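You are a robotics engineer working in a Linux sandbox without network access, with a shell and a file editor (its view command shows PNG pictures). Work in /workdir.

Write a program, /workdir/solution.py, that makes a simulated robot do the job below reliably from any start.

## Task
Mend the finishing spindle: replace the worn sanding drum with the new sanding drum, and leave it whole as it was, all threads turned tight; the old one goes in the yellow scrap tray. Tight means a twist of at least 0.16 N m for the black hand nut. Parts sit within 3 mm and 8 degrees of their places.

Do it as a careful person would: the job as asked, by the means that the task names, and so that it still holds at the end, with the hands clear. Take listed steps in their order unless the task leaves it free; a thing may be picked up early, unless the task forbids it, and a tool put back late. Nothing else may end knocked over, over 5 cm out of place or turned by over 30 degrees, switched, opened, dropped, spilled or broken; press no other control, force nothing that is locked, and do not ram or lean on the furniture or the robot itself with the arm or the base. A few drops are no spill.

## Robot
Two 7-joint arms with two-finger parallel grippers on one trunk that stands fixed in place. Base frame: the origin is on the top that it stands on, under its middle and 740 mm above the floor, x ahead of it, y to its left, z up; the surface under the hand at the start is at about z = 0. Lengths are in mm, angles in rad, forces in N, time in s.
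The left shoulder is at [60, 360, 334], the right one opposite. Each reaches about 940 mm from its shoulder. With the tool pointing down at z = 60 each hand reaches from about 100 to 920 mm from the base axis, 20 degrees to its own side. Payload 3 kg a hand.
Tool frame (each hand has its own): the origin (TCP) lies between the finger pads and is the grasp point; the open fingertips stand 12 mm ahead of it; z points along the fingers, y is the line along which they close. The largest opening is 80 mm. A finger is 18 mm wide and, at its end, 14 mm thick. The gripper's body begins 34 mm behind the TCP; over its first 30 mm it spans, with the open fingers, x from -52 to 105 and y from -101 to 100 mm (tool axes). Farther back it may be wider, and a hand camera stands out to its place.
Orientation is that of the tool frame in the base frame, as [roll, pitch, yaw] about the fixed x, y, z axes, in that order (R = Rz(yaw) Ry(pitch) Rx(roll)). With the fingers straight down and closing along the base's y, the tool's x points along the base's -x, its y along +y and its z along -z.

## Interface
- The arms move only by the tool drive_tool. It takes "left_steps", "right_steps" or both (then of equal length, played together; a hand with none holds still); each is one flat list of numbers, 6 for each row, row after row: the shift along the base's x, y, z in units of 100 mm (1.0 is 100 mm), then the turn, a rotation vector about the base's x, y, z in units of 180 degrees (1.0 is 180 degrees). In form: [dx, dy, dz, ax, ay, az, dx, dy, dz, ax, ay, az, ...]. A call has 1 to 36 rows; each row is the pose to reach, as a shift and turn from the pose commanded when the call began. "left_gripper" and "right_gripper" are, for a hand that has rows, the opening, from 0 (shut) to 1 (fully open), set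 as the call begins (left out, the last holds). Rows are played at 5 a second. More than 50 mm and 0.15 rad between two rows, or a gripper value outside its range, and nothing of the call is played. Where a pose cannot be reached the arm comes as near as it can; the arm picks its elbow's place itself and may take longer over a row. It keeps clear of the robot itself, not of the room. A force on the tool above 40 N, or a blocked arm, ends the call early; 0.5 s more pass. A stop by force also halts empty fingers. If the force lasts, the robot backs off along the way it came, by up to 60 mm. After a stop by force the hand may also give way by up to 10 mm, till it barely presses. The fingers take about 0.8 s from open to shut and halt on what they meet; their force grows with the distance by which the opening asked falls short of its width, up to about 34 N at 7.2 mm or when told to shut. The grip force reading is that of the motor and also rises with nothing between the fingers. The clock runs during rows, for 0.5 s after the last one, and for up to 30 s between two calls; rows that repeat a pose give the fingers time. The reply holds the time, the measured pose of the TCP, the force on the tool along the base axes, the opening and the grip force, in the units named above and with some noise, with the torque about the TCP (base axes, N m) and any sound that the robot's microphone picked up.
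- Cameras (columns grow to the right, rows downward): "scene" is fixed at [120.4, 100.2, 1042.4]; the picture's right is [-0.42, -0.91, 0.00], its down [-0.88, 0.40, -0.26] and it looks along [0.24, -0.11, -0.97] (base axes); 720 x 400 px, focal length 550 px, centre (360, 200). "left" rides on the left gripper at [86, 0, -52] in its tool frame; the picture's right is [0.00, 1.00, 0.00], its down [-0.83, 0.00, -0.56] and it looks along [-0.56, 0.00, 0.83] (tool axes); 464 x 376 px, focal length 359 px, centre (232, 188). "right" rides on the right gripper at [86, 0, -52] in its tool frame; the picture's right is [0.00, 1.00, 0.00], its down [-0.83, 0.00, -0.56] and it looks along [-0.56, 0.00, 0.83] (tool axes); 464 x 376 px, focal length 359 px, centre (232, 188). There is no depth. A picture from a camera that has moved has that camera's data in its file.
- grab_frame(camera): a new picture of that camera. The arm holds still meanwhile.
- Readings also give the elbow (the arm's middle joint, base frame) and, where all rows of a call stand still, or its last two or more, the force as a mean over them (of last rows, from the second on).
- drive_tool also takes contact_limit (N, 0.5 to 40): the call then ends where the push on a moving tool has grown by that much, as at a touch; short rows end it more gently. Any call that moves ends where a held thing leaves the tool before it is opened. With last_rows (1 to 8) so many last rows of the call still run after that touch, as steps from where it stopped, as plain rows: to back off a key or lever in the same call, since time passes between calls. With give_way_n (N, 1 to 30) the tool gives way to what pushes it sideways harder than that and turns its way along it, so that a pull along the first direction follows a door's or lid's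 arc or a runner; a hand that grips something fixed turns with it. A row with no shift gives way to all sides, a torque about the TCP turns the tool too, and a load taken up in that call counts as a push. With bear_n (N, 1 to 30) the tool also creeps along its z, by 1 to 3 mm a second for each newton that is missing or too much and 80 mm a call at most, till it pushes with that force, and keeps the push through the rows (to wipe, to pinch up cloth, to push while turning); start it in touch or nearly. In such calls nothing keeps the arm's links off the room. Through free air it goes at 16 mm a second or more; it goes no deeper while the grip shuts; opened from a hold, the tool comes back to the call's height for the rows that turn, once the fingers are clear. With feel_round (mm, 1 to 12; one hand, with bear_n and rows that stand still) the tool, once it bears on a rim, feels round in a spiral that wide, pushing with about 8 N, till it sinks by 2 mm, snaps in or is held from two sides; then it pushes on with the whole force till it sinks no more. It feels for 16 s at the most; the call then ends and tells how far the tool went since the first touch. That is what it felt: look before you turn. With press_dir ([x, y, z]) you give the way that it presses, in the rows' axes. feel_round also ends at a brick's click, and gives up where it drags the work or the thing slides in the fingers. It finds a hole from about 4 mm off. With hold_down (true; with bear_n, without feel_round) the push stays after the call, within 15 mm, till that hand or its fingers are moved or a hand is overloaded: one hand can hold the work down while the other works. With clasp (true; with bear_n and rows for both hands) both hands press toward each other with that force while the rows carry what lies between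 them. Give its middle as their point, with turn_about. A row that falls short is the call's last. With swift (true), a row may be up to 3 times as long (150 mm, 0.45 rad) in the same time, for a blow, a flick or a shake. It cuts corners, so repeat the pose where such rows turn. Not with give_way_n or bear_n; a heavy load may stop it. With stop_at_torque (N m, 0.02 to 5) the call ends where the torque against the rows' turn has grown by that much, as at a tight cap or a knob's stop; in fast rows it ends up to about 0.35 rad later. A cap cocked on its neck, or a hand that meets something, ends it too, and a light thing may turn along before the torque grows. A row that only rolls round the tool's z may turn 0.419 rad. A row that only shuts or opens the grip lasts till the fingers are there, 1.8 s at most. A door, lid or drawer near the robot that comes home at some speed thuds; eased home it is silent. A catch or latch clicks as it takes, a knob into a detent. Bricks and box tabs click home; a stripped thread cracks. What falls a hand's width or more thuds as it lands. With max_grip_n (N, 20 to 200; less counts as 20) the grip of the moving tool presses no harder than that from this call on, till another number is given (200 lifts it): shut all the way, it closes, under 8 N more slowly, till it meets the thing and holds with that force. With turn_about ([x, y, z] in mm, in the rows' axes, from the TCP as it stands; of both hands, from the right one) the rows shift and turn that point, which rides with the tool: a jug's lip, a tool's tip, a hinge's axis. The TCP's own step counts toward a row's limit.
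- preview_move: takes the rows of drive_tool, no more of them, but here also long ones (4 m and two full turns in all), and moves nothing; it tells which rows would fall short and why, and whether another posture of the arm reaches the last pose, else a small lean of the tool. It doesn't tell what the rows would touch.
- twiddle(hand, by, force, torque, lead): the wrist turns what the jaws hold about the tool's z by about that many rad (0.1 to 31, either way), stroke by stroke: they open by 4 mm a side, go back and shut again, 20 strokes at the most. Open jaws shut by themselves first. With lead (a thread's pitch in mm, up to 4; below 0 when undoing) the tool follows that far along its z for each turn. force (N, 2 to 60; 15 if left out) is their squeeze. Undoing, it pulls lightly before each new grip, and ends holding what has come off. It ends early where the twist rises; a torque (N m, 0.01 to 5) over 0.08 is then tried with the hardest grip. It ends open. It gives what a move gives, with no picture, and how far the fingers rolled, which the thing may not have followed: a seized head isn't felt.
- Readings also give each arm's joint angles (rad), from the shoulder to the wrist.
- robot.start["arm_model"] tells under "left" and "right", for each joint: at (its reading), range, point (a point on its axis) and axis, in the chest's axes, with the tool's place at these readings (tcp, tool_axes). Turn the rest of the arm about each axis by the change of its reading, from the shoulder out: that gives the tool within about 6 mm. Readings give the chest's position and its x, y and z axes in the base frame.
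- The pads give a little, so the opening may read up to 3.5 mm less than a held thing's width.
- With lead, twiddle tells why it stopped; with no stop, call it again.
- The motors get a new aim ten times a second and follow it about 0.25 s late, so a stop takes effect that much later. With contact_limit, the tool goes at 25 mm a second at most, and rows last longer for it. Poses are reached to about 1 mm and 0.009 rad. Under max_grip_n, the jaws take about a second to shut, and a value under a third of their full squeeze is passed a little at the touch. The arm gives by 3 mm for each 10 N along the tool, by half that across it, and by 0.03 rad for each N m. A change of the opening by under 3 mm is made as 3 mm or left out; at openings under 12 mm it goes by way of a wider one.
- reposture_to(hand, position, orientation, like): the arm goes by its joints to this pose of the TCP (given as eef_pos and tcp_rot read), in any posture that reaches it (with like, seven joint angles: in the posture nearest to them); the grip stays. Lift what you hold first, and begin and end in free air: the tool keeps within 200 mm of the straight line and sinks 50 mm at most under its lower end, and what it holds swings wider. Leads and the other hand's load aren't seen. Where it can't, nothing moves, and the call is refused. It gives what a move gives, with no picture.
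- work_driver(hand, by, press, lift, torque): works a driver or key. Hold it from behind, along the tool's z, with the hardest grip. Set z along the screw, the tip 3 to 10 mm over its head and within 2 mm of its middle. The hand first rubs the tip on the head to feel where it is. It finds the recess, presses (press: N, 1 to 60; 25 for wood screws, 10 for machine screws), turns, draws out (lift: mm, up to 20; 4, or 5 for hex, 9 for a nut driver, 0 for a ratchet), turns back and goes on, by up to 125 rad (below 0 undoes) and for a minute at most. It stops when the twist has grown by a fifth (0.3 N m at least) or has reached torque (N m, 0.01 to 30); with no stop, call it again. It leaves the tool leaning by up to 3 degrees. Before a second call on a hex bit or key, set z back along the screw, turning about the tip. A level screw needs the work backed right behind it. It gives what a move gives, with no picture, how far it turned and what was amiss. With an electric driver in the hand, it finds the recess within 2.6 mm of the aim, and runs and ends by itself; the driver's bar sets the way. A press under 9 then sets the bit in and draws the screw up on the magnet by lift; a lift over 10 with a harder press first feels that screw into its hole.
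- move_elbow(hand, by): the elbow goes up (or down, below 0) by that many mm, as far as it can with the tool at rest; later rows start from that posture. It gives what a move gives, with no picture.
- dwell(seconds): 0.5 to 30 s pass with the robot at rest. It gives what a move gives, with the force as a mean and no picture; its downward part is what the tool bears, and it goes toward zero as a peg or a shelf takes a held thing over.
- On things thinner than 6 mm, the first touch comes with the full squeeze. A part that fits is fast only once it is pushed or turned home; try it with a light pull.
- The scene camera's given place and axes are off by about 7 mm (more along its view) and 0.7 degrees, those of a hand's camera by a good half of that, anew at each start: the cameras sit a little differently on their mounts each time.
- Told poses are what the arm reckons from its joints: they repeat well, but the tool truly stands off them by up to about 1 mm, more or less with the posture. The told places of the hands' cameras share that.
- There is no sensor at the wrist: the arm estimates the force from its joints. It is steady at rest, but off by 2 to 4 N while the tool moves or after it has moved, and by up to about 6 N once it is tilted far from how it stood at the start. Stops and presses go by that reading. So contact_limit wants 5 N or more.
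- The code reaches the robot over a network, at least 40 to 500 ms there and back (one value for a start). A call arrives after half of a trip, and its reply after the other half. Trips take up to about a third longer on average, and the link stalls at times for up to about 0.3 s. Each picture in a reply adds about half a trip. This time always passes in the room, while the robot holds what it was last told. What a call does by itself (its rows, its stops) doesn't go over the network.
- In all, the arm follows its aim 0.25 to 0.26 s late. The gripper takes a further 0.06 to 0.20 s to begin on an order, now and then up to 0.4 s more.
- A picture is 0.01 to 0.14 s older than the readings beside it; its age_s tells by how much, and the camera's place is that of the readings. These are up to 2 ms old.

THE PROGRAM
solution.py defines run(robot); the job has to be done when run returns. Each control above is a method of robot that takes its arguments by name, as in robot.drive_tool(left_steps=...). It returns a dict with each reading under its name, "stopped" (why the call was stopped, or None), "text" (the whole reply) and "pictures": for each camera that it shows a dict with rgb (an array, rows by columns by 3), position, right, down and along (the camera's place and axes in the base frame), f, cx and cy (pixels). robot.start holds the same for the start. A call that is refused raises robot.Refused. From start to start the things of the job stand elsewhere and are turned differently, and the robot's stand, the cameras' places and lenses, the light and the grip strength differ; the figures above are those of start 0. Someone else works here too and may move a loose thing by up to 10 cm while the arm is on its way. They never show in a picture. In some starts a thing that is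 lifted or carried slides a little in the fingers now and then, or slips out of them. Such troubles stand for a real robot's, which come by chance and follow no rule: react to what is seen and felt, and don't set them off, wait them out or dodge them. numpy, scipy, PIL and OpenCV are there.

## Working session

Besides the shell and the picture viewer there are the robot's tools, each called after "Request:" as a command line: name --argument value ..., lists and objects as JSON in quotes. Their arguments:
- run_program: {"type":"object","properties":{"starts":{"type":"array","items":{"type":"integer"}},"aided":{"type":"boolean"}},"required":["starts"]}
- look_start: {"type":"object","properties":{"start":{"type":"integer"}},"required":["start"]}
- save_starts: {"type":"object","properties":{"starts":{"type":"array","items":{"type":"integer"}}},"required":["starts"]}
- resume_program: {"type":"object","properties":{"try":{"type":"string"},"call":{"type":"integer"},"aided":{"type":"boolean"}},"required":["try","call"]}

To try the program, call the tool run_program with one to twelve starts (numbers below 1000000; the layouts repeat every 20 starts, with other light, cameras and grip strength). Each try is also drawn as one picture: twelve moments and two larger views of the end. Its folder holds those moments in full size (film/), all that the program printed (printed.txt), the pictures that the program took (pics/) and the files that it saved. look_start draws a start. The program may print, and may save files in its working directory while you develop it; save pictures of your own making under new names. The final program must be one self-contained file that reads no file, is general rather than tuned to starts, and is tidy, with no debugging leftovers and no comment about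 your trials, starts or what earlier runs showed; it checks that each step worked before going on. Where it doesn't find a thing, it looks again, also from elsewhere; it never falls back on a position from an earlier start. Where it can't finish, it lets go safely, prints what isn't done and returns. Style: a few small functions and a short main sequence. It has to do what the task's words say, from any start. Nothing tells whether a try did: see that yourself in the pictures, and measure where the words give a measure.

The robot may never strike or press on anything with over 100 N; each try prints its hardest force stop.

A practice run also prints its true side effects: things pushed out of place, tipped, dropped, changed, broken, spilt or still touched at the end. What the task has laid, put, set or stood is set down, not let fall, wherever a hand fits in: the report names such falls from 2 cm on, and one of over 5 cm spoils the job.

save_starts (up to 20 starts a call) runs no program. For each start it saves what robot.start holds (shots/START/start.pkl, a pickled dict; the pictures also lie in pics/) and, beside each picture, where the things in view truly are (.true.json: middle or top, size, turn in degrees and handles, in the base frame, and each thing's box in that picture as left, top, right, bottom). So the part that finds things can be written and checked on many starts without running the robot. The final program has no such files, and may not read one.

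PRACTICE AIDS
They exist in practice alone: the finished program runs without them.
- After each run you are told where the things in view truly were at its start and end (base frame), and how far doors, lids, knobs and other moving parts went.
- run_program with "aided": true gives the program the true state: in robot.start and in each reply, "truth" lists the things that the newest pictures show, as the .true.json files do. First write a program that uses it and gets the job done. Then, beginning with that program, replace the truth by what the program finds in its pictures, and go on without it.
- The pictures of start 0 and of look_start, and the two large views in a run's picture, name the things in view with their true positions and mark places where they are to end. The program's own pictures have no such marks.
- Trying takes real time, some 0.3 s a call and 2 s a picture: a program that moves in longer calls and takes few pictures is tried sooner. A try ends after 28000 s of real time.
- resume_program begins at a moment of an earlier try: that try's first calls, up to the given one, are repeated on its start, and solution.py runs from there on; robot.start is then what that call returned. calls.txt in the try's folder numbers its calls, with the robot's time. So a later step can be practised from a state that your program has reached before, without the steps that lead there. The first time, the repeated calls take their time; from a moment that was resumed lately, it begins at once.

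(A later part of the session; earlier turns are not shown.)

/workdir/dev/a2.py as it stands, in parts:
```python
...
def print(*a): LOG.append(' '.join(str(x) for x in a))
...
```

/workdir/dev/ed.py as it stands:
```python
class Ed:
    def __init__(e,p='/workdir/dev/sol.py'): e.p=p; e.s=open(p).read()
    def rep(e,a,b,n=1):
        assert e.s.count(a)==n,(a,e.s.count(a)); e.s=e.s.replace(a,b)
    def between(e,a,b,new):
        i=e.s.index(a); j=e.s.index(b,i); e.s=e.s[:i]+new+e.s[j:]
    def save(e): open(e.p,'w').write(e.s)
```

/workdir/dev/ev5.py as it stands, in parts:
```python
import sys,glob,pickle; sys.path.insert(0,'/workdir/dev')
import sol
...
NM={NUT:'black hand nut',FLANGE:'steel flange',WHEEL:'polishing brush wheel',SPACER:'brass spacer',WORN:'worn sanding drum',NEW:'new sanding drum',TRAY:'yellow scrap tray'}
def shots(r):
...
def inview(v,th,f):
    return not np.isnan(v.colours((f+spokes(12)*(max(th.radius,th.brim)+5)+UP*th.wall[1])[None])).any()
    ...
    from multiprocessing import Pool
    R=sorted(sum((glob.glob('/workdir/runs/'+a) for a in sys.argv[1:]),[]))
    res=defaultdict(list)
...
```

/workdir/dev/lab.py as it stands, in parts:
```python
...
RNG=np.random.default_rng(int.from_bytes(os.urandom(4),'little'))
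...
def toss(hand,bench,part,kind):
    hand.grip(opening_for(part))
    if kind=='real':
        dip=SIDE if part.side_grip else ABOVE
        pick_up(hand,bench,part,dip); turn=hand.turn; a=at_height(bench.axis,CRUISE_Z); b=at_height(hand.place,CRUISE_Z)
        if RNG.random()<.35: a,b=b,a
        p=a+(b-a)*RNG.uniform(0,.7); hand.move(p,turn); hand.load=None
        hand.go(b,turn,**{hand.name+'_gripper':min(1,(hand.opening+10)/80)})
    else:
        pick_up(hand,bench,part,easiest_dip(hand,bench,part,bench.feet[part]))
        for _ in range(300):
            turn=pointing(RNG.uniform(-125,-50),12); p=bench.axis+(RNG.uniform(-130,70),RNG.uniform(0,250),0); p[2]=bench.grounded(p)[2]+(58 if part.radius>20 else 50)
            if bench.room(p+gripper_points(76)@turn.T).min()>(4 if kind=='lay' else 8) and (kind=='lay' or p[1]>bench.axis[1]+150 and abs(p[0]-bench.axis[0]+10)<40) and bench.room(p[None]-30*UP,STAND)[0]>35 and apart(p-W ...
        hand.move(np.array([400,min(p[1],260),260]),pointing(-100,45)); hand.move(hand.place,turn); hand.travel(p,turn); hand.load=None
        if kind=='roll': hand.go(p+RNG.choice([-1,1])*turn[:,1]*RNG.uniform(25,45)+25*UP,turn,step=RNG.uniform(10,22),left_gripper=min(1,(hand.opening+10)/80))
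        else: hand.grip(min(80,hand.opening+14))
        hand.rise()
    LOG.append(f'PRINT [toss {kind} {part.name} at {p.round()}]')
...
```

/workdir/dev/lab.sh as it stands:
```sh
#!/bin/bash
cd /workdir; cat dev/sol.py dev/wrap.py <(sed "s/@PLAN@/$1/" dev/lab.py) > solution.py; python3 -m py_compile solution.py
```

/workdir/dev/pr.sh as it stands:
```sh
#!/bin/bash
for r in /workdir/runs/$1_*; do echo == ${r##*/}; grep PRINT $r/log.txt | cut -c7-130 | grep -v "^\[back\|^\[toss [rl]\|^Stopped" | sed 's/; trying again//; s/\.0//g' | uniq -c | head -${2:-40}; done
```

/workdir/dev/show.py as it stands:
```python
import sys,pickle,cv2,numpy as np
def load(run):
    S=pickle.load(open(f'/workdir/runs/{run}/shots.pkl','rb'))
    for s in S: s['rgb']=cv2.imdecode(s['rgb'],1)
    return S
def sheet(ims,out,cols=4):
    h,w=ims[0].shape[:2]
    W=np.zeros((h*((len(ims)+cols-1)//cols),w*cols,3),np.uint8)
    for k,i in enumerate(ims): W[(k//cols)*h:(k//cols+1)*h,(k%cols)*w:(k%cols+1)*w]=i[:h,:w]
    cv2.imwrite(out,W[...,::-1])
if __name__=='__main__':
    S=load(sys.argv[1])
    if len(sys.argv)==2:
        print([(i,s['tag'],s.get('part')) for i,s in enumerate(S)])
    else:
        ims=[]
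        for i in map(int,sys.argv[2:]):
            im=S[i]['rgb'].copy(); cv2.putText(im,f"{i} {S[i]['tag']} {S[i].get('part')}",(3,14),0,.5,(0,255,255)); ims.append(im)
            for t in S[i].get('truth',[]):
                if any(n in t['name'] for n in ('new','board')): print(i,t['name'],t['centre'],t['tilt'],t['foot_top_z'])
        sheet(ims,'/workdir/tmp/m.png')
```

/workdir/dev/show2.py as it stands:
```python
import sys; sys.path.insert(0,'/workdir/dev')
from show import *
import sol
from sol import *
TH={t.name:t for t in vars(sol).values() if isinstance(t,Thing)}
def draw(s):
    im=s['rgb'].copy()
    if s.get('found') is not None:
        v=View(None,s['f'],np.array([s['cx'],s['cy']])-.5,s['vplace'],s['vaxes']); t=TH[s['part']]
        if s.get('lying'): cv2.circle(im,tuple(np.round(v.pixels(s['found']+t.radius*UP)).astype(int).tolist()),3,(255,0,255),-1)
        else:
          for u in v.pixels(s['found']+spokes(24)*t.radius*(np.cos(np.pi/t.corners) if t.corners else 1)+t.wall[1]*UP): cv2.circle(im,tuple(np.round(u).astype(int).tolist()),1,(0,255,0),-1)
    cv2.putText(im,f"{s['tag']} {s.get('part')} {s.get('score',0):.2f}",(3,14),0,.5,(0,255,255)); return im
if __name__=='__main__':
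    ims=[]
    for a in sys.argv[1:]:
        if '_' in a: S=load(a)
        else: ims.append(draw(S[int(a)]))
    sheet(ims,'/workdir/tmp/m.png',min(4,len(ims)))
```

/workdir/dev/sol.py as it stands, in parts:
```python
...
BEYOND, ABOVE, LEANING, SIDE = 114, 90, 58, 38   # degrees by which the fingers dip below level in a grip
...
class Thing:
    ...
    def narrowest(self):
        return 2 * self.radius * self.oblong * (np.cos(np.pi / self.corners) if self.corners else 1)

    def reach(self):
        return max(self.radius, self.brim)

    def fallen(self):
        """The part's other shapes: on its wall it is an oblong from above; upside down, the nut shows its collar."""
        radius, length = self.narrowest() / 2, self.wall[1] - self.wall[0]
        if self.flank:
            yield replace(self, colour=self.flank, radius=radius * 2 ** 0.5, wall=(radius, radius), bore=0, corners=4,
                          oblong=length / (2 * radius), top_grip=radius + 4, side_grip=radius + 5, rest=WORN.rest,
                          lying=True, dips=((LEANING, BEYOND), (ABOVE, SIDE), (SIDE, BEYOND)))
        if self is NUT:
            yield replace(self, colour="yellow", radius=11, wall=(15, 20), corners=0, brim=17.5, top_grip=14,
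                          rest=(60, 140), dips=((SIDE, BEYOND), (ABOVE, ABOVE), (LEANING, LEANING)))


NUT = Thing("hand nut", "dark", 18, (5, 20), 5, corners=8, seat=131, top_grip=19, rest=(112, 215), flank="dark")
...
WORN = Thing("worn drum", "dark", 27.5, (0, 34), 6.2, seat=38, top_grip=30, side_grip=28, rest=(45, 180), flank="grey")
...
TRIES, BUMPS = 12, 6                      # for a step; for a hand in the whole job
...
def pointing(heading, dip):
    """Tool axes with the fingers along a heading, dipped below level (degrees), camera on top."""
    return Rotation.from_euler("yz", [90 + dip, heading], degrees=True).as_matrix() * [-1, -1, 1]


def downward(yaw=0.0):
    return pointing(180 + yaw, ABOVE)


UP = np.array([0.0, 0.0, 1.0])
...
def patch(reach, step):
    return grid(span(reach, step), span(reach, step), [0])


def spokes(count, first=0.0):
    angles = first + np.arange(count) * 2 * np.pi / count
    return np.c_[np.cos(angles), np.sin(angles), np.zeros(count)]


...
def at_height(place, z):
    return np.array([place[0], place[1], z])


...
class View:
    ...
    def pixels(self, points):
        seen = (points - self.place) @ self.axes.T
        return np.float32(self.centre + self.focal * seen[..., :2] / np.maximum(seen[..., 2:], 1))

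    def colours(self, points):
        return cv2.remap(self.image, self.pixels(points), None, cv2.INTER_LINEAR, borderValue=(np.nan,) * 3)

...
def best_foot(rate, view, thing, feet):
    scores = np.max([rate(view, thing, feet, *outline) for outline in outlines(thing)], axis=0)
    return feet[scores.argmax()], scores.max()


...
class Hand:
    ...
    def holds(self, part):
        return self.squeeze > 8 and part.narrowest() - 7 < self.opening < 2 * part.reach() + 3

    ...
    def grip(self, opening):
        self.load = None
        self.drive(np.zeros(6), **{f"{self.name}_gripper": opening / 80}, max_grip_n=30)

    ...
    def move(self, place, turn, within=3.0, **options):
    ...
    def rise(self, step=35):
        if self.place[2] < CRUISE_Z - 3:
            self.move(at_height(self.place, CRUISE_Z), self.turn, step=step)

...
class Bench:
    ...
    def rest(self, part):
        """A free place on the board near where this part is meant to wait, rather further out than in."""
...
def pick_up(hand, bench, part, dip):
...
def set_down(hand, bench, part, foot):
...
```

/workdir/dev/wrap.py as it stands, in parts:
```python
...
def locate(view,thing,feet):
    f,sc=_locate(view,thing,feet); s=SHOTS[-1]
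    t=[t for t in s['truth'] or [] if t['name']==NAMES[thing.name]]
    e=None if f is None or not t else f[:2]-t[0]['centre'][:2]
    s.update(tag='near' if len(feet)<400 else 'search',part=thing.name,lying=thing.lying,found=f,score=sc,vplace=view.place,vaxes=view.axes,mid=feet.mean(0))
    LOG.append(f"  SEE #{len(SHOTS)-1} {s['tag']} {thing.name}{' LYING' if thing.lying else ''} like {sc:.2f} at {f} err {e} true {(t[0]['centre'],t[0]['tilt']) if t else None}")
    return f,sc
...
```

```bash
cd /workdir && cat > tmp/q1.py <<'E'
import sys,os; sys.path.insert(0,'/workdir/dev')
from ev5 import *
from show import sheet
C=[]
for r in ['053_start420','053_start432','052_start412','053_start423']:
    k=0
    for i,s,v,now,known in shots('/workdir/runs/'+r):
        t=[t for t in s['truth'] or [] if t['name']==NM[NUT]]
        if t and t[0]['tilt']>145 and inview(v,NUT,now[NUT]):
            k+=1
            if k%3==0: C.append((r,i,s,v,at_height(now[NUT],12),t[0]['tilt']))
ims=[]
for r,i,s,v,f,tl in C[::max(1,len(C)//11)][:12]:
    u=v.pixels(f+18*UP).astype(int); h=28 if s['p'][2]>350 else 80
    ims.append(cv2.resize(cv2.getRectSubPix(s['rgb'],(2*h,2*h),tuple(map(float,u))),(168,168),interpolation=cv2.INTER_CUBIC))
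sheet(ims,'/workdir/tmp/m.png',6)
base=list(NUT.fallen())[1]
for rad in (9,10,11,12):
  for brim in (16,17.5):
    sh=replace(base,radius=rad,brim=brim)
    a=[best_foot(likeness,v,sh,f+patch(8,4)+(1,1,0))[1] for r,i,s,v,f,tl in C]; b=[best_foot(likeness,v,sh,f+patch(6,1))[1] for r,i,s,v,f,tl in C]
    print(rad,brim,np.percentile(a,[0,10,50]),np.percentile(b,[0,10,50]))
E
python3 tmp/q1.py
```

```text
9 16 [0.36 0.39 0.45] [0.38 0.45 0.56]
9 17.5 [0.32 0.43 0.61] [0.49 0.56 0.71]
10 16 [0.38 0.44 0.53] [0.47 0.5  0.59]
10 17.5 [0.34 0.51 0.66] [0.53 0.62 0.73]
11 16 [0.37 0.47 0.56] [0.47 0.53 0.59]
11 17.5 [0.43 0.55 0.67] [0.53 0.62 0.78]
12 16 [0.37 0.42 0.53] [0.47 0.53 0.59]
12 17.5 [0.36 0.5  0.66] [0.53 0.62 0.77]
```

View /workdir/tmp/m.png

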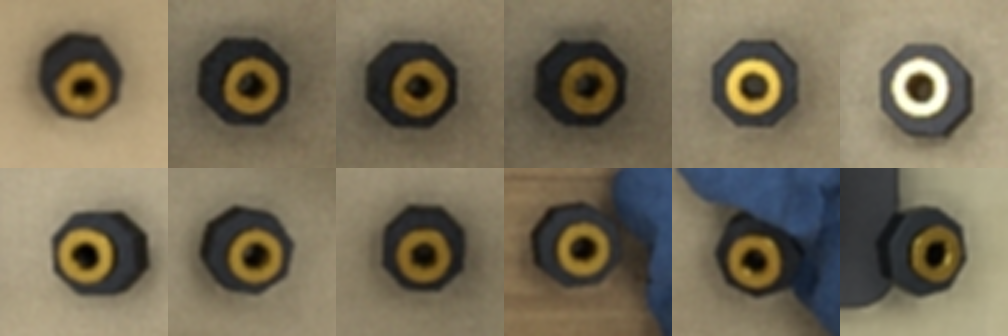

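```bash
cd /workdir && sed -i 's/for rad in (9,10,11,12)/for rad in (10,11,12)/; s/for brim in (16,17.5)/for brim in (0,18.5,19.5)/' tmp/q1.py && python3 tmp/q1.py; sed -i 's/corners=0, brim=17.5, top_grip=14/corners=0, top_grip=14/' dev/sol.py;  python3 dev/ev8.py '053*' '052*' '047*' | grep "false\|shape2"
```

```text
10 0 [0.58 0.88 1.  ] [0.68 1.   1.  ]
10 18.5 [0.34 0.47 0.66] [0.5  0.65 0.75]
10 19.5 [0.35 0.41 0.56] [0.44 0.59 0.75]
11 0 [0.62 0.97 1.  ] [0.81 1.   1.  ]
11 18.5 [0.43 0.5  0.69] [0.52 0.65 0.78]
11 19.5 [0.4  0.46 0.56] [0.46 0.59 0.78]
12 0 [0.57 0.87 1.  ] [0.78 1.   1.  ]
12 18.5 [0.43 0.49 0.66] [0.52 0.62 0.78]
12 19.5 [0.4  0.46 0.56] [0.46 0.58 0.78]
('false', 'shape1') 97 min 0.30 med 0.37 ['0.54 053_start420#35 [ 38. 439.]', '0.52 052_start412#251 [157. 246.]', '0.50 053_start420#23 [ 38. 444.]']
('false', 'shape2') 80 min 0.01 med 0.46 ['0.55 053_start428#3 [ 106. -119.]', '0.55 047_start314#3 [ -58. -212.]', '0.54 047_start308#3 [ 106. -118.]']
('tilt000 far', 'shape2') 109 min 0.00 med 0.00 ['0.02 047_start318#39 [112. 215.]']
('tilt000 near', 'shape2') 27 min 0.00 med 0.00 ['0.06 053_start428#26 [ 79. -28.]']
('tilt030 far', 'shape2') 5 min 0.00 med 0.00 ['0.00 053_start437#10 [ 9. 88.]']
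('tilt090 far', 'shape2') 14 min 0.06 med 0.24 ['0.45 052_start412#211 [ 73. 191.]']
('tilt120 far', 'shape2') 14 min 0.26 med 0.87 ['0.97 052_start412#272 [ 40. 175.]']
('tilt120 near', 'shape2') 1 min 1.00 med 1.00 ['1.00 052_start412#266 [ 41. 175.]']
('tilt150 far', 'shape2') 26 min 0.64 med 1.00 ['1.00 053_start423#19 [40. 86.]']
('tilt150 near', 'shape2') 1 min 0.92 med 0.92 ['0.92 052_start412#237 [ 55. 190.]']
('tilt180 far', 'shape2') 145 min 0.56 med 1.00 ['1.00 052_start412#236 [ 78. 319.]']
('tilt180 near', 'shape2') 20 min 1.00 med 1.00 ['1.00 052_start412#198 [ 43. 163.]']
```

```bash
cd /workdir && cat > tmp/p5.py <<'E'
import sys; sys.path.insert(0,'/workdir/dev')
from ed import Ed
e=Ed()
e.rep("corners=0, top_grip=14,","corners=0, top_grip=14, side_grip=17,")
e.rep("self.squeeze > 8 and part.narrowest() - 7 < self.opening < 2 * part.reach() + 3","self.squeeze > 8 and self.opening > part.narrowest() - 7")
e.save()
e=Ed('/workdir/dev/wrap.py')
e.rep("""{' LYING' if thing.lying else ''}""","""{' LYING' if thing.lying else ' CAPS' if thing.radius==11 else ''}""")
e.save()
e=Ed('/workdir/dev/lab.py')
e.rep("""    else:
        pick_up(""","""    elif kind=='flip':
        pick_up(hand,bench,part,ABOVE); hand.move(np.array([430,200,300]),pointing(-100,45)); hand.move(hand.place,pointing(-100,0))
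        p=at_height(bench.axis+(RNG.uniform(-20,70),RNG.uniform(110,170),0),RNG.uniform(110,140)); hand.move(at_height(p,200),hand.turn); hand.move(p,pointing(-100,-5)); hand.grip(60); hand.rise()
        hand.move(np.array([430,200,300]),pointing(-100,45))
    else:
        pick_up(""")
e.save()
E
python3 tmp/p5.py; dev/lab.sh "{'hand nut':'flip real real lay real real flip real','stop':'flange'}"
```

```text
(no output)
```

Request:
run_program --starts '[420,428,432,437]' --aided true

```text
start 420: the program ran to its end; ended at 1573 s after 650 calls; force stops 0; side effects: none; picture: runs/054_start420/film.png
truly, at the start (base frame, mm): new sanding drum middle [296.0, -122.0, 29.0], turned -14.0 degrees; polishing brush wheel middle [370.0, 60.0, 104.0], turned -90.0 degrees; steel flange middle [370.0, 60.0, 126.0], turned -90.0 degrees; black hand nut middle [370.0, 60.0, 141.0], turned -90.0 degrees; worn sanding drum middle [370.0, 60.0, 55.0], turned -90.0 degrees; scrap tray top [425.0, -115.0, 16.0], turned -90.0 degrees; spindle leaflet middle [630.0, 60.0, 133.0], turned -90.0 degrees; spindle stand middle [370.0, 60.0, 77.0], turned -90.0 degrees; spindle board middle [370.0, 60.0, 6.0], turned -90.0 degrees; yellow scrap tray middle [425.0, -115.0, 25.0], turned -90.0 degrees; blue work t-shirt middle [482.0, 543.0, 44.0], its own corners (two of the hem, then the upper outer ends) [[388.0, 535.0, 4.0], [492.0, 562.0, 2.0], [401.0, 414.0, 12.0], [413.0, 602.0, 1.0]], the middle of its top edge [592.0, 511.0, 4.0], 12% lying open; orange buffing cloth middle [486.0, -369.0, 15.0], its own corners [[435.0, -349.0, 1.0], [372.0, -402.0, 12.0], [586.0, -337.0, 1.0], [544.0, -268.0, 1.0]], 30% lying open
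truly, at the end (base frame, mm): polishing brush wheel middle [370.0, 60.0, 104.0], turned -90.0 degrees; steel flange middle [370.0, 60.0, 126.0], turned -90.0 degrees; black hand nut middle [482.0, 274.0, 22.0], turned 37.0 degrees; worn sanding drum middle [370.0, 60.0, 55.0], turned -90.0 degrees; orange buffing cloth middle [486.0, -369.0, 15.0], its own corners [[435.0, -349.0, 1.0], [372.0, -402.0, 12.0], [586.0, -337.0, 1.0], [544.0, -268.0, 1.0]], 30% lying open
Stopped: lab end. Not done: flange to the rest, brush wheel to the rest, spacer to the rest, worn drum to the tray, new drum to the spindle, spacer to the spindle, brush wheel to the spindle, flange to the spindle, hand nut to the spindle

start 428: the program ran to its end; ended at 1028 s after 451 calls; force stops 0; side effects: none; picture: runs/054_start428/film.png
truly, at the start (base frame, mm): new sanding drum middle [301.0, 10.0, 29.0], turned 50.0 degrees; polishing brush wheel middle [370.0, 160.0, 104.0], turned -90.0 degrees; steel flange middle [370.0, 160.0, 126.0], turned -90.0 degrees; black hand nut middle [370.0, 160.0, 141.0], turned -90.0 degrees; worn sanding drum middle [370.0, 160.0, 55.0], turned -90.0 degrees; scrap tray top [425.0, -15.0, 16.0], turned -90.0 degrees; yellow scrap tray middle [425.0, -15.0, 25.0], turned -90.0 degrees; orange buffing cloth middle [486.0, -269.0, 15.0], its own corners [[435.0, -249.0, 1.0], [372.0, -302.0, 12.0], [586.0, -237.0, 1.0], [544.0, -168.0, 1.0]], 30% lying open; spindle leaflet middle [628.0, 220.0, 133.0], turned -91.0 degrees; spindle stand middle [370.0, 160.0, 77.0], turned -90.0 degrees
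truly, at the end (base frame, mm): new sanding drum middle [301.0, 10.0, 29.0], turned 50.0 degrees; polishing brush wheel middle [370.0, 160.0, 104.0], turned -90.0 degrees; steel flange middle [370.0, 160.0, 126.0], turned -90.0 degrees; black hand nut middle [482.0, 374.0, 22.0], turned -44.0 degrees; worn sanding drum middle [370.0, 160.0, 55.0], turned -90.0 degrees; scrap tray top [425.0, -15.0, 16.0], turned -90.0 degrees; blue work t-shirt middle [482.0, 643.0, 44.0], its own corners (two of the hem, then the upper outer ends) [[388.0, 635.0, 4.0], [493.0, 661.0, 2.0], [401.0, 514.0, 12.0], [413.0, 702.0, 1.0]], the middle of its top edge [592.0, 611.0, 4.0], 12% lying open; orange buffing cloth middle [486.0, -269.0, 15.0], its own corners [[435.0, -249.0, 1.0], [372.0, -302.0, 12.0], [586.0, -237.0, 1.0], [544.0, -168.0, 1.0]], 30% lying open
Stopped: the hand nut could not be put down. Not done: hand nut to the rest, flange to the rest, brush wheel to the rest, spacer to the rest, worn drum to the tray, new drum to the spindle, spacer to the spindle, brush wheel to the spindle, flange to the spindle, hand nut to the spindle

start 432: the program ran to its end; ended at 1601 s after 758 calls; force stops 0; side effects: none; picture: runs/054_start432/film.png
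truly, at the start (base frame, mm): new sanding drum middle [155.0, -170.0, 29.0], turned 162.0 degrees; polishing brush wheel middle [270.0, 10.0, 104.0], turned -90.0 degrees; steel flange middle [270.0, 10.0, 126.0], turned -90.0 degrees; black hand nut middle [270.0, 10.0, 141.0], turned -90.0 degrees; scrap tray top [325.0, -165.0, 16.0], turned -90.0 degrees; spindle leaflet middle [532.0, 66.0, 133.0], turned -88.0 degrees; yellow scrap tray middle [325.0, -165.0, 25.0], turned -90.0 degrees; spindle stand middle [270.0, 10.0, 77.0], turned -90.0 degrees; orange buffing cloth middle [386.0, -419.0, 15.0], its own corners [[335.0, -399.0, 1.0], [272.0, -452.0, 12.0], [486.0, -387.0, 1.0], [444.0, -318.0, 1.0]], 30% lying open; spindle board middle [270.0, 10.0, 6.0], turned -90.0 degrees
truly, at the end (base frame, mm): new sanding drum middle [155.0, -170.0, 29.0], turned 162.0 degrees; polishing brush wheel middle [270.0, 10.0, 104.0], turned -90.0 degrees; steel flange middle [270.0, 10.0, 126.0], turned -90.0 degrees; black hand nut middle [381.0, 225.0, 22.0], turned 112.0 degrees; worn sanding drum middle [270.0, 10.0, 55.0], turned -90.0 degrees; scrap tray top [325.0, -165.0, 16.0], turned -90.0 degrees; blue work t-shirt middle [382.0, 493.0, 42.0], its own corners (two of the hem, then the upper outer ends) [[288.0, 485.0, 3.0], [393.0, 512.0, 2.0], [302.0, 363.0, 12.0], [313.0, 552.0, 1.0]], the middle of its top edge [492.0, 461.0, 4.0], 12% lying open; orange buffing cloth middle [386.0, -419.0, 15.0], its own corners [[335.0, -399.0, 1.0], [272.0, -452.0, 12.0], [486.0, -387.0, 1.0], [444.0, -318.0, 1.0]], 30% lying open
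Stopped: the hand nut did not get to the rest. Not done: hand nut to the rest, flange to the rest, brush wheel to the rest, spacer to the rest, worn drum to the tray, new drum to the spindle, spacer to the spindle, brush wheel to the spindle, flange to the spindle, hand nut to the spindle

start 437: the program ran to its end; ended at 1304 s after 572 calls; force stops 0; side effects: none; picture: runs/054_start437/film.png
truly, at the start (base frame, mm): new sanding drum middle [184.0, -216.0, 29.0], turned -35.0 degrees; polishing brush wheel middle [320.0, -40.0, 104.0], turned -90.0 degrees; steel flange middle [320.0, -40.0, 126.0], turned -90.0 degrees; black hand nut middle [320.0, -40.0, 141.0], turned -90.0 degrees; scrap tray top [375.0, -215.0, 16.0], turned -90.0 degrees; orange buffing cloth middle [436.0, -469.0, 15.0], its own corners [[385.0, -449.0, 1.0], [322.0, -502.0, 12.0], [536.0, -437.0, 1.0], [494.0, -368.0, 1.0]], 30% lying open; spindle leaflet middle [578.0, -45.0, 133.0], turned -89.0 degrees; yellow scrap tray middle [375.0, -215.0, 25.0], turned -90.0 degrees; spindle stand middle [320.0, -40.0, 77.0], turned -90.0 degrees; spindle board middle [320.0, -40.0, 6.0], turned -90.0 degrees
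truly, at the end (base frame, mm): new sanding drum middle [184.0, -216.0, 29.0], turned -35.0 degrees; polishing brush wheel middle [320.0, -40.0, 104.0], turned -90.0 degrees; steel flange middle [320.0, -40.0, 126.0], turned -90.0 degrees; black hand nut middle [431.0, 174.0, 22.0], turned -127.0 degrees; scrap tray top [375.0, -215.0, 16.0], turned -90.0 degrees; blue work t-shirt middle [432.0, 443.0, 44.0], its own corners (two of the hem, then the upper outer ends) [[338.0, 435.0, 4.0], [442.0, 462.0, 2.0], [351.0, 314.0, 12.0], [363.0, 502.0, 1.0]], the middle of its top edge [542.0, 411.0, 4.0], 12% lying open; orange buffing cloth middle [436.0, -469.0, 15.0], its own corners [[385.0, -449.0, 1.0], [322.0, -502.0, 12.0], [536.0, -437.0, 1.0], [494.0, -368.0, 1.0]], 30% lying open
Stopped: lab end. Not done: flange to the rest, brush wheel to the rest, spacer to the rest, worn drum to the tray, new drum to the spindle, spacer to the spindle, brush wheel to the spindle, flange to the spindle, hand nut to the spindle
```

```bash
cd /workdir && dev/pr.sh 054; grep -h "PRINT \[back" runs/054*/log.txt | cut -c7-
```

```text
== 054_start420
      1 [toss flip hand nut at [375. 201. 128.]]
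      1 [landed ([364, 167, 22], 0) found [365. 167.  12.] tipped False]
      1 [landed ([453, 219, 22], 0) found [453. 219.  12.] tipped False]
      1 [landed ([464, 239, 22], 0) found [465. 238.  12.] tipped False]
      1 [landed ([315, 160, 30], 90) found [318. 162.  12.] tipped True]
      1 [landed ([409, 181, 22], 180) found [410. 181.  12.] tipped True]
      1 [landed ([400, 120, 34], 0) found [401. 120.  24.] tipped False]
      1 [toss flip hand nut at [374. 173. 135.]]
      1 [landed ([359, 149, 26], 40) found [358. 153.  12.] tipped False]
      1 [landed ([395, 418, 19], 97) found [392. 417.   0.] tipped True]
== 054_start428
      1 [toss flip hand nut at [434. 277. 134.]]
      1 [landed ([428, 247, 24], 17) found [430. 248.  12.] tipped False]
      1 [landed ([425, 259, 22], 0) found [427. 259.  12.] tipped False]
      1 [landed ([468, 345, 22], 0) found [468. 344.  12.] tipped False]
      1 [landed ([385, 299, 30], 90) found [386. 302.  12.] tipped True]
      1 [landed ([451, 319, 22], 0) found [453. 319.  12.] tipped False]
      1 [landed ([425, 364, 22], 180) found [426. 364.  12.] tipped True]
      1 [toss flip hand nut at [381. 280. 136.]]
      1 [landed ([389, 252, 26], 36) found [391. 252.  12.] tipped False]
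      1 hand nut: it slipped out of the fingers
      1 hand nut: it did not come to stand where it should
      1 [FAILED the hand nut could not be put down ([380, 254, 22], 0)]
== 054_start432
      1 [toss flip hand nut at [312. 178. 127.]]
      1 [landed ([306, 145, 22], 0) found [306. 144.  12.] tipped False]
      1 [landed ([343, 145, 22], 0) found [345. 144.  12.] tipped False]
      1 [landed ([329, 126, 22], 0) found [330. 125.  12.] tipped False]
      1 [landed ([282, 218, 30], 90) found [284. 220.  12.] tipped True]
      1 [landed ([329, 121, 22], 0) found [330. 121.  12.] tipped False]
      1 [landed ([308, 189, 22], 180) found [309. 188.  12.] tipped True]
      1 [FAILED the hand nut did not get to the rest ([381, 225, 22], 180)]
== 054_start437
      1 [toss flip hand nut at [317. 102. 131.]]
      1 [landed ([314, 66, 22], 0) found [316.  62.  12.] tipped False]
      1 [landed ([402, 120, 22], 0) found [404. 118.  12.] tipped False]
      1 [landed ([338, 146, 22], 180) found [339. 143.  12.] tipped True]
      1 [landed ([373, 68, 22], 180) found [373.  66.  12.] tipped True]
      1 [landed ([389, 145, 22], 180) found [389. 143.  12.] tipped True]
      1 [landed ([418, 146, 22], 0) found [419. 144.  12.] tipped False]
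      1 [toss flip hand nut at [367. 121. 126.]]
      1 [landed ([354, 85, 22], 0) found [356.  82.  12.] tipped False]
      1 [landed ([387, 86, 22], 0) found [389.  84.  12.] tipped False]
[back ([482.0, 274.0, 22.0], 0) calls 26]
[back ([482.0, 274.0, 22.0], 0) calls 26]
[back ([482.0, 274.0, 22.0], 0) calls 30]
[back ([481.0, 274.0, 22.0], 0) calls 65]
[back ([482.0, 275.0, 22.0], 0) calls 104]
[back ([482.0, 275.0, 22.0], 0) calls 97]
[back ([483.0, 274.0, 26.0], 40) calls 32]
[back ([482.0, 274.0, 22.0], 0) calls 191]
[back ([489.0, 374.0, 22.0], 0) calls 30]
[back ([481.0, 375.0, 22.0], 0) calls 29]
[back ([481.0, 375.0, 22.0], 0) calls 28]
[back ([482.0, 374.0, 22.0], 0) calls 61]
[back ([482.0, 375.0, 22.0], 0) calls 27]
[back ([483.0, 374.0, 22.0], 0) calls 68]
[back ([381.0, 224.0, 22.0], 0) calls 26]
[back ([380.0, 225.0, 22.0], 0) calls 28]
[back ([381.0, 225.0, 22.0], 0) calls 29]
[back ([381.0, 224.0, 22.0], 0) calls 150]
[back ([382.0, 225.0, 22.0], 0) calls 27]
[back ([431.0, 175.0, 22.0], 0) calls 26]
[back ([431.0, 174.0, 22.0], 0) calls 29]
[back ([431.0, 174.0, 22.0], 0) calls 70]
[back ([431.0, 174.0, 22.0], 0) calls 193]
[back ([431.0, 174.0, 22.0], 0) calls 68]
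[back ([431.0, 174.0, 22.0], 0) calls 29]
[back ([431.0, 173.0, 22.0], 0) calls 29]
[back ([431.0, 174.0, 22.0], 0) calls 25]
```

```bash
cd /workdir && cat > dev/tail.sh <<'E'
#!/bin/bash
f=/workdir/runs/$1/log.txt; n=$(grep -n "${4:-landed}" $f | tail -1 | cut -d: -f1); sed -n $n,\$p $f | grep -v "repos\|3[78][0-9]\.[0-9]\] w=\|REV" | sed -E 's/ q=.*el=\[[^]]*\]//; s/t=[0-9.]+ (left|right) drive//; s/stopped in row.*(touch|limit|held).*/STOP \1/; s/ +/ /g' | cut -c1-130 | sed -n ${2:-1},${3:-40}p
E
chmod +x dev/tail.sh; dev/tail.sh 054_start428 1 50; dev/tail.sh 054_start432 1 400 | grep "SEE.*near" | grep -E "like (0.[789]|1.0)" | head -20
```

```text
PRINT [landed ([389.0, 252.0, 26.0], 36) found [391. 252. 12.] tipped False]
 SEE #56 near hand nut like 0.83 at [393. 252.6 12. ] err [4. 0.6] true ([389.0, 252.0, 26.0], 36)
400 p=[400.7, 297.9, 199.8] w=61.0 gf=0.0 F=[-0.7, -2.9, -0.1] 
401 p=[400.9, 297.4, 69.8] w=61.0 gf=0.1 F=[0.7, -2.4, 1.0] lim 
402 p=[393.2, 252.3, 34.1] w=61.0 gf=0.1 F=[-1.9, -2.1, -0.3] lim 
403 p=[393.3, 252.3, 34.4] w=35.1 gf=27.1 F=[-1.4, -2.9, 1.2] 
404 p=[393.1, 252.3, 60.4] w=11.1 gf=0.1 F=[-1.1, -2.6, 0.7] ['STOP held
PRINT hand nut: it slipped out of the fingers; trying again
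405 p=[393.2, 252.4, 60.5] w=56.2 gf=0.1 F=[-0.3, -2.3, -0.4] 
406 p=[392.6, 253.1, 200.3] w=56.2 gf=0.1 F=[0.0, -2.9, -0.3] 
 SEE #57 search hand nut like 0.81 at [380.6 254.3 12. ] err [0.6 0.3] true ([380.0, 254.0, 22.0], 0)
 SEE #59 near hand nut like 0.81 at [381.3 254.6 12. ] err [1.3 0.6] true ([380.0, 254.0, 22.0], 0)
421 p=[388.5, 300.1, 199.9] w=61.0 gf=0.1 F=[-0.7, -2.8, -0.2] 
422 p=[389.6, 298.9, 69.6] w=61.0 gf=0.0 F=[0.0, -1.9, -0.5] lim 
423 p=[389.3, 299.9, 69.8] w=61.0 gf=0.1 F=[-0.1, -2.4, -0.4] lim 
424 p=[381.5, 254.2, 33.8] w=61.0 gf=0.0 F=[-1.2, -3.4, 0.0] lim 
425 p=[381.4, 254.1, 33.8] w=36.6 gf=28.9 F=[-0.8, -3.0, -0.2] 
426 p=[381.2, 254.8, 200.4] w=36.6 gf=28.4 F=[-1.1, -1.9, -1.1] 
427 p=[482.5, 374.9, 199.8] w=36.6 gf=28.6 F=[-1.2, -1.9, -0.9] 
428 p=[482.6, 374.7, 74.3] w=36.6 gf=28.4 F=[-0.6, -3.1, 0.5] lim 
429 p=[482.6, 375.2, 72.7] w=36.6 gf=28.5 F=[-0.5, -3.2, -0.9] lim 
430 p=[482.5, 374.8, 64.4] w=36.6 gf=28.4 F=[-1.0, -2.7, -0.2] lim 
431 p=[482.9, 374.9, 58.1] w=36.6 gf=28.6 F=[-2.0, -2.5, 0.5] lim 
432 p=[482.6, 375.4, 56.1] w=36.6 gf=28.6 F=[-2.7, -1.4, 1.4] lim 
433 p=[482.1, 375.1, 55.7] w=36.6 gf=28.3 F=[-3.2, -2.5, 1.4] lim 
PRINT hand nut: it did not come to stand where it should; trying again
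434 p=[482.6, 373.8, 199.8] w=36.6 gf=28.3 F=[-0.8, -1.9, -0.1] 
435 p=[482.6, 375.1, 74.1] w=36.6 gf=28.3 F=[-0.5, -2.9, -1.2] lim 
436 p=[482.5, 375.0, 57.5] w=36.6 gf=28.1 F=[-3.3, -2.5, 0.1] lim 
437 p=[482.9, 375.1, 56.1] w=36.6 gf=28.6 F=[-2.4, -2.0, 2.4] lim 
438 p=[482.5, 375.8, 54.9] w=36.6 gf=28.4 F=[-3.9, -2.4, -0.3] lim 
439 p=[482.2, 376.2, 55.0] w=36.6 gf=28.2 F=[-4.7, -2.7, 0.7] lim 
PRINT [FAILED the hand nut could not be put down ([380.0, 254.0, 22.0], 0)]
PRINT Stopped: the hand nut could not be put down. Not done: hand nut to the rest, flange to the rest, brush wheel to the rest, sp
440 p=[483.0, 374.7, 200.2] w=36.6 gf=29.1 F=[-1.0, -1.2, -0.7] 
441 p=[481.9, 374.4, 199.9] w=36.6 gf=29.0 F=[-1.3, -1.3, -0.1] 
442 p=[482.1, 373.9, 57.2] w=36.6 gf=28.5 F=[-1.0, -2.3, 0.7] lim 
443 p=[481.7, 374.1, 55.3] w=36.6 gf=27.9 F=[-1.8, -2.2, 1.0] lim 
444 p=[481.8, 374.1, 55.3] w=36.6 gf=28.5 F=[-2.0, -2.9, 0.5] lim 
445 p=[481.8, 374.4, 55.5] w=79.5 gf=0.1 F=[-3.9, -2.6, 2.2] 
446 p=[481.9, 374.2, 199.4] w=79.5 gf=0.1 F=[-0.9, -2.0, -1.0] 
 SEE #54 near hand nut CAPS like 0.75 at [309.4 188. 12. ] err [ 1.4 -1. ] true ([308.0, 189.0, 22.0], 180)
 SEE #55 near hand nut CAPS like 1.00 at [329. 149.4 12. ] err [-0. -0.6] true ([329.0, 150.0, 22.0], 180)
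 SEE #60 near hand nut CAPS like 1.00 at [380. 224.1 12. ] err [-0. 0.1] true ([380.0, 224.0, 22.0], 180)
 SEE #64 near hand nut CAPS like 1.00 at [381.7 223.1 12. ] err [ 1.7 -0.9] true ([380.0, 224.0, 22.0], 180)
 SEE #65 near hand nut CAPS like 1.00 at [328.9 149.1 12. ] err [-0.1 0.1] true ([329.0, 149.0, 22.0], 180)
 SEE #69 near hand nut CAPS like 0.94 at [330.2 148.3 12. ] err [ 1.2 -0.7] true ([329.0, 149.0, 22.0], 180)
 SEE #70 near hand nut LYING like 0.93 at [319.7 148. 12. ] err [-3.3 -2. ] true ([323.0, 150.0, 30.0], 90)
 SEE #74 near hand nut LYING like 0.94 at [323.6 146.7 12. ] err [ 0.6 -3.3] true ([323.0, 150.0, 30.0], 90)
 SEE #75 near hand nut like 0.71 at [316.2 197.9 12. ] err [0.2 1.9] true ([316.0, 196.0, 22.0], 180)
 SEE #75 near hand nut CAPS like 0.94 at [316.2 196.6 12. ] err [0.2 0.6] true ([316.0, 196.0, 22.0], 180)
 SEE #79 near hand nut CAPS like 0.89 at [316.7 195.4 12. ] err [ 0.7 -0.6] true ([316.0, 196.0, 22.0], 180)
 SEE #80 near hand nut CAPS like 1.00 at [329.4 149.9 12. ] err [ 0.4 -0.1] true ([329.0, 150.0, 22.0], 180)
 SEE #85 near hand nut CAPS like 1.00 at [381. 224.2 12. ] err [-0. 0.2] true ([381.0, 224.0, 22.0], 180)
 SEE #89 near hand nut CAPS like 1.00 at [382.5 223.8 12. ] err [ 1.5 -0.2] true ([381.0, 224.0, 22.0], 180)
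 SEE #90 near hand nut CAPS like 1.00 at [328.8 148.5 12. ] err [-0.2 -0.5] true ([329.0, 149.0, 22.0], 180)
 SEE #94 near hand nut CAPS like 0.87 at [329.3 148.4 12. ] err [ 0.3 -0.6] true ([329.0, 149.0, 22.0], 180)
 SEE #95 near hand nut CAPS like 1.00 at [329.5 149.2 12. ] err [0.5 0.2] true ([329.0, 149.0, 22.0], 180)
 SEE #100 near hand nut LYING like 0.71 at [371.9 224.8 12. ] err [-8.1 -0.2] true ([380.0, 225.0, 22.0], 180)
 SEE #100 near hand nut CAPS like 1.00 at [380.3 224.8 12. ] err [ 0.3 -0.2] true ([380.0, 225.0, 22.0], 180)
 SEE #104 near hand nut CAPS like 1.00 at [381.6 224.6 12. ] err [ 1.6 -0.4] true ([380.0, 225.0, 22.0], 180)
```

```bash
cd /workdir && dev/tail.sh 054_start432 1 400 | grep "SEE" | grep -E "#(5[6-9]|84|99) "; python3 dev/show2.py 054_start432 59 58 74 ; python3 - <<'E'
import sys; sys.path.insert(0,'/workdir/dev')
from ev5 import *
for i,s,v,now,known in shots('/workdir/runs/054_start432'):
    if i in (59,70,75): 
        R=s['R']; print(i,'heading',np.degrees(np.arctan2(R[1,0],R[0,0])),'z',R[:,2]); 
        if i==59: print(v.colours((at_height(now[NUT],32)+spokes(8)*8)[None])[0])
E
```

```text
 SEE #56 search hand nut like 0.49 at [329.5 148.5 12. ] err [ 0.5 -1.5] true ([329.0, 150.0, 22.0], 180)
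 SEE #56 search hand nut LYING like 0.51 at [330.7 150.1 12. ] err [1.7 0.1] true ([329.0, 150.0, 22.0], 180)
 SEE #56 search hand nut CAPS like 1.00 at [330.3 148.4 12. ] err [ 1.3 -1.6] true ([329.0, 150.0, 22.0], 180)
 SEE #58 search hand nut like 0.49 at [329.1 148.7 12. ] err [ 0.1 -1.3] true ([329.0, 150.0, 22.0], 180)
 SEE #58 search hand nut LYING like 0.50 at [325.3 150.7 12. ] err [-3.7 0.7] true ([329.0, 150.0, 22.0], 180)
 SEE #58 search hand nut CAPS like 1.00 at [329.7 148.6 12. ] err [ 0.7 -1.4] true ([329.0, 150.0, 22.0], 180)
 SEE #59 near hand nut like 0.51 at [330.2 148.6 12. ] err [ 1.2 -1.4] true ([329.0, 150.0, 22.0], 180)
 SEE #59 near hand nut LYING like 0.52 at [332.8 148.4 12. ] err [ 3.8 -1.6] true ([329.0, 150.0, 22.0], 180)
 SEE #59 near hand nut CAPS like 0.69 at [330. 148.6 12. ] err [ 1. -1.4] true ([329.0, 150.0, 22.0], 180)
 SEE #84 near hand nut like 0.51 at [330.5 149.3 12. ] err [ 1.5 -0.7] true ([329.0, 150.0, 22.0], 180)
 SEE #84 near hand nut LYING like 0.52 at [332.6 147.5 12. ] err [ 3.6 -2.5] true ([329.0, 150.0, 22.0], 180)
 SEE #84 near hand nut CAPS like 0.53 at [330.4 149.2 12. ] err [ 1.4 -0.8] true ([329.0, 150.0, 22.0], 180)
 SEE #99 near hand nut like 0.50 at [330.2 148.8 12. ] err [ 1.2 -0.2] true ([329.0, 149.0, 22.0], 180)
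 SEE #99 near hand nut LYING like 0.50 at [328.3 150.2 12. ] err [-0.7 1.2] true ([329.0, 149.0, 22.0], 180)
 SEE #99 near hand nut CAPS like 0.62 at [330.1 148.7 12. ] err [ 1.1 -0.3] true ([329.0, 149.0, 22.0], 180)
59 heading 179.67956455302618 z [-0.47  0.   -0.88]
[[ 0.08 -0.    0.37]
 [ 0.19 -0.05  0.25]
 [ 0.15 -0.06  0.18]
 [ 0.15 -0.06  0.1 ]
 [ 0.24 -0.06  0.12]
 [ 0.25 -0.07  0.13]
 [ 0.01 -0.06  0.2 ]
 [-0.08 -0.05  0.33]]
70 heading -169.71009891774986 z [ 0. -0. -1.]
75 heading -99.58006479373708 z [-0.14 -0.78 -0.61]
```

View /workdir/tmp/m.png

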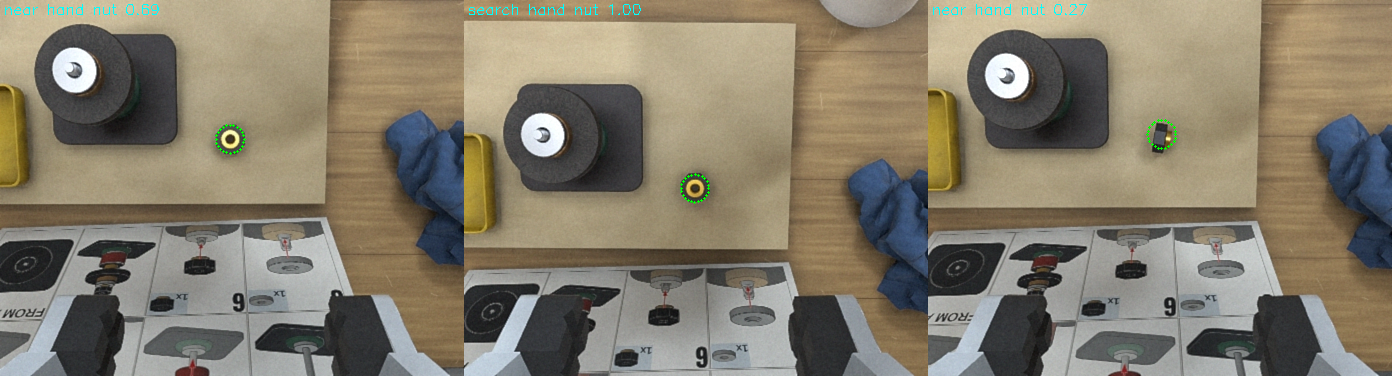

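```bash
cd /workdir && cat > tmp/p6.py <<'E'
import sys; sys.path.insert(0,'/workdir/dev')
from ed import Ed
e=Ed()
e.rep("(yellow > 0.25) & (red < 0.35)","(yellow + light.clip(0) > 0.25) & (red < 0.35)")
e.rep("lying=True, dips=((LEANING, BEYOND), (ABOVE, SIDE), (SIDE, BEYOND)))","lying=True,\n                          dips=((LEANING, BEYOND), (ABOVE, ABOVE if self is NUT else SIDE), (SIDE, BEYOND)))")
e.rep("""side_grip=radius + 5, rest=WORN.rest,
                          lying=True,
""","""side_grip=radius + 5, rest=WORN.rest, lying=True,
""")
e.rep("TRIES, BUMPS = 12, 6","TRIES, BUMPS = 16, 6")
e.rep("def rest(self, part):","def rest(self, part, dip=ABOVE):")
e.rep("SIDEWAYS if part.side_grip else downward()","SIDEWAYS if part.side_grip or dip == SIDE else downward()")
e.rep("def set_down(hand, bench, part, foot):\n","""def set_down(hand, bench, part, foot=None):
    \"\"\"Stand the load at this place, else at its rest.\"\"\"
    foot = bench.rest(hand.load, hand.dip) if foot is None else foot
""")
e.rep("set_down(hand, bench, part, bench.rest(shape))","set_down(hand, bench, part)")
e.rep("set_down(hand, bench, part, bench.rest(part))","set_down(hand, bench, part)")
e.rep("set_down(hand, bench, part, bench.rest(hand.load))","set_down(hand, bench, part)")
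e.rep("foot = bench.rest(hand.load)\n","foot = bench.rest(hand.load, hand.dip)\n")
e.save()
E
python3 tmp/p6.py; dev/lab.sh "{'hand nut':'real real real','flange':'real real','brush wheel':'real real','spacer':'real real real','worn drum':'real real real','new drum':'real real'}"
```

```text
(no output)
```

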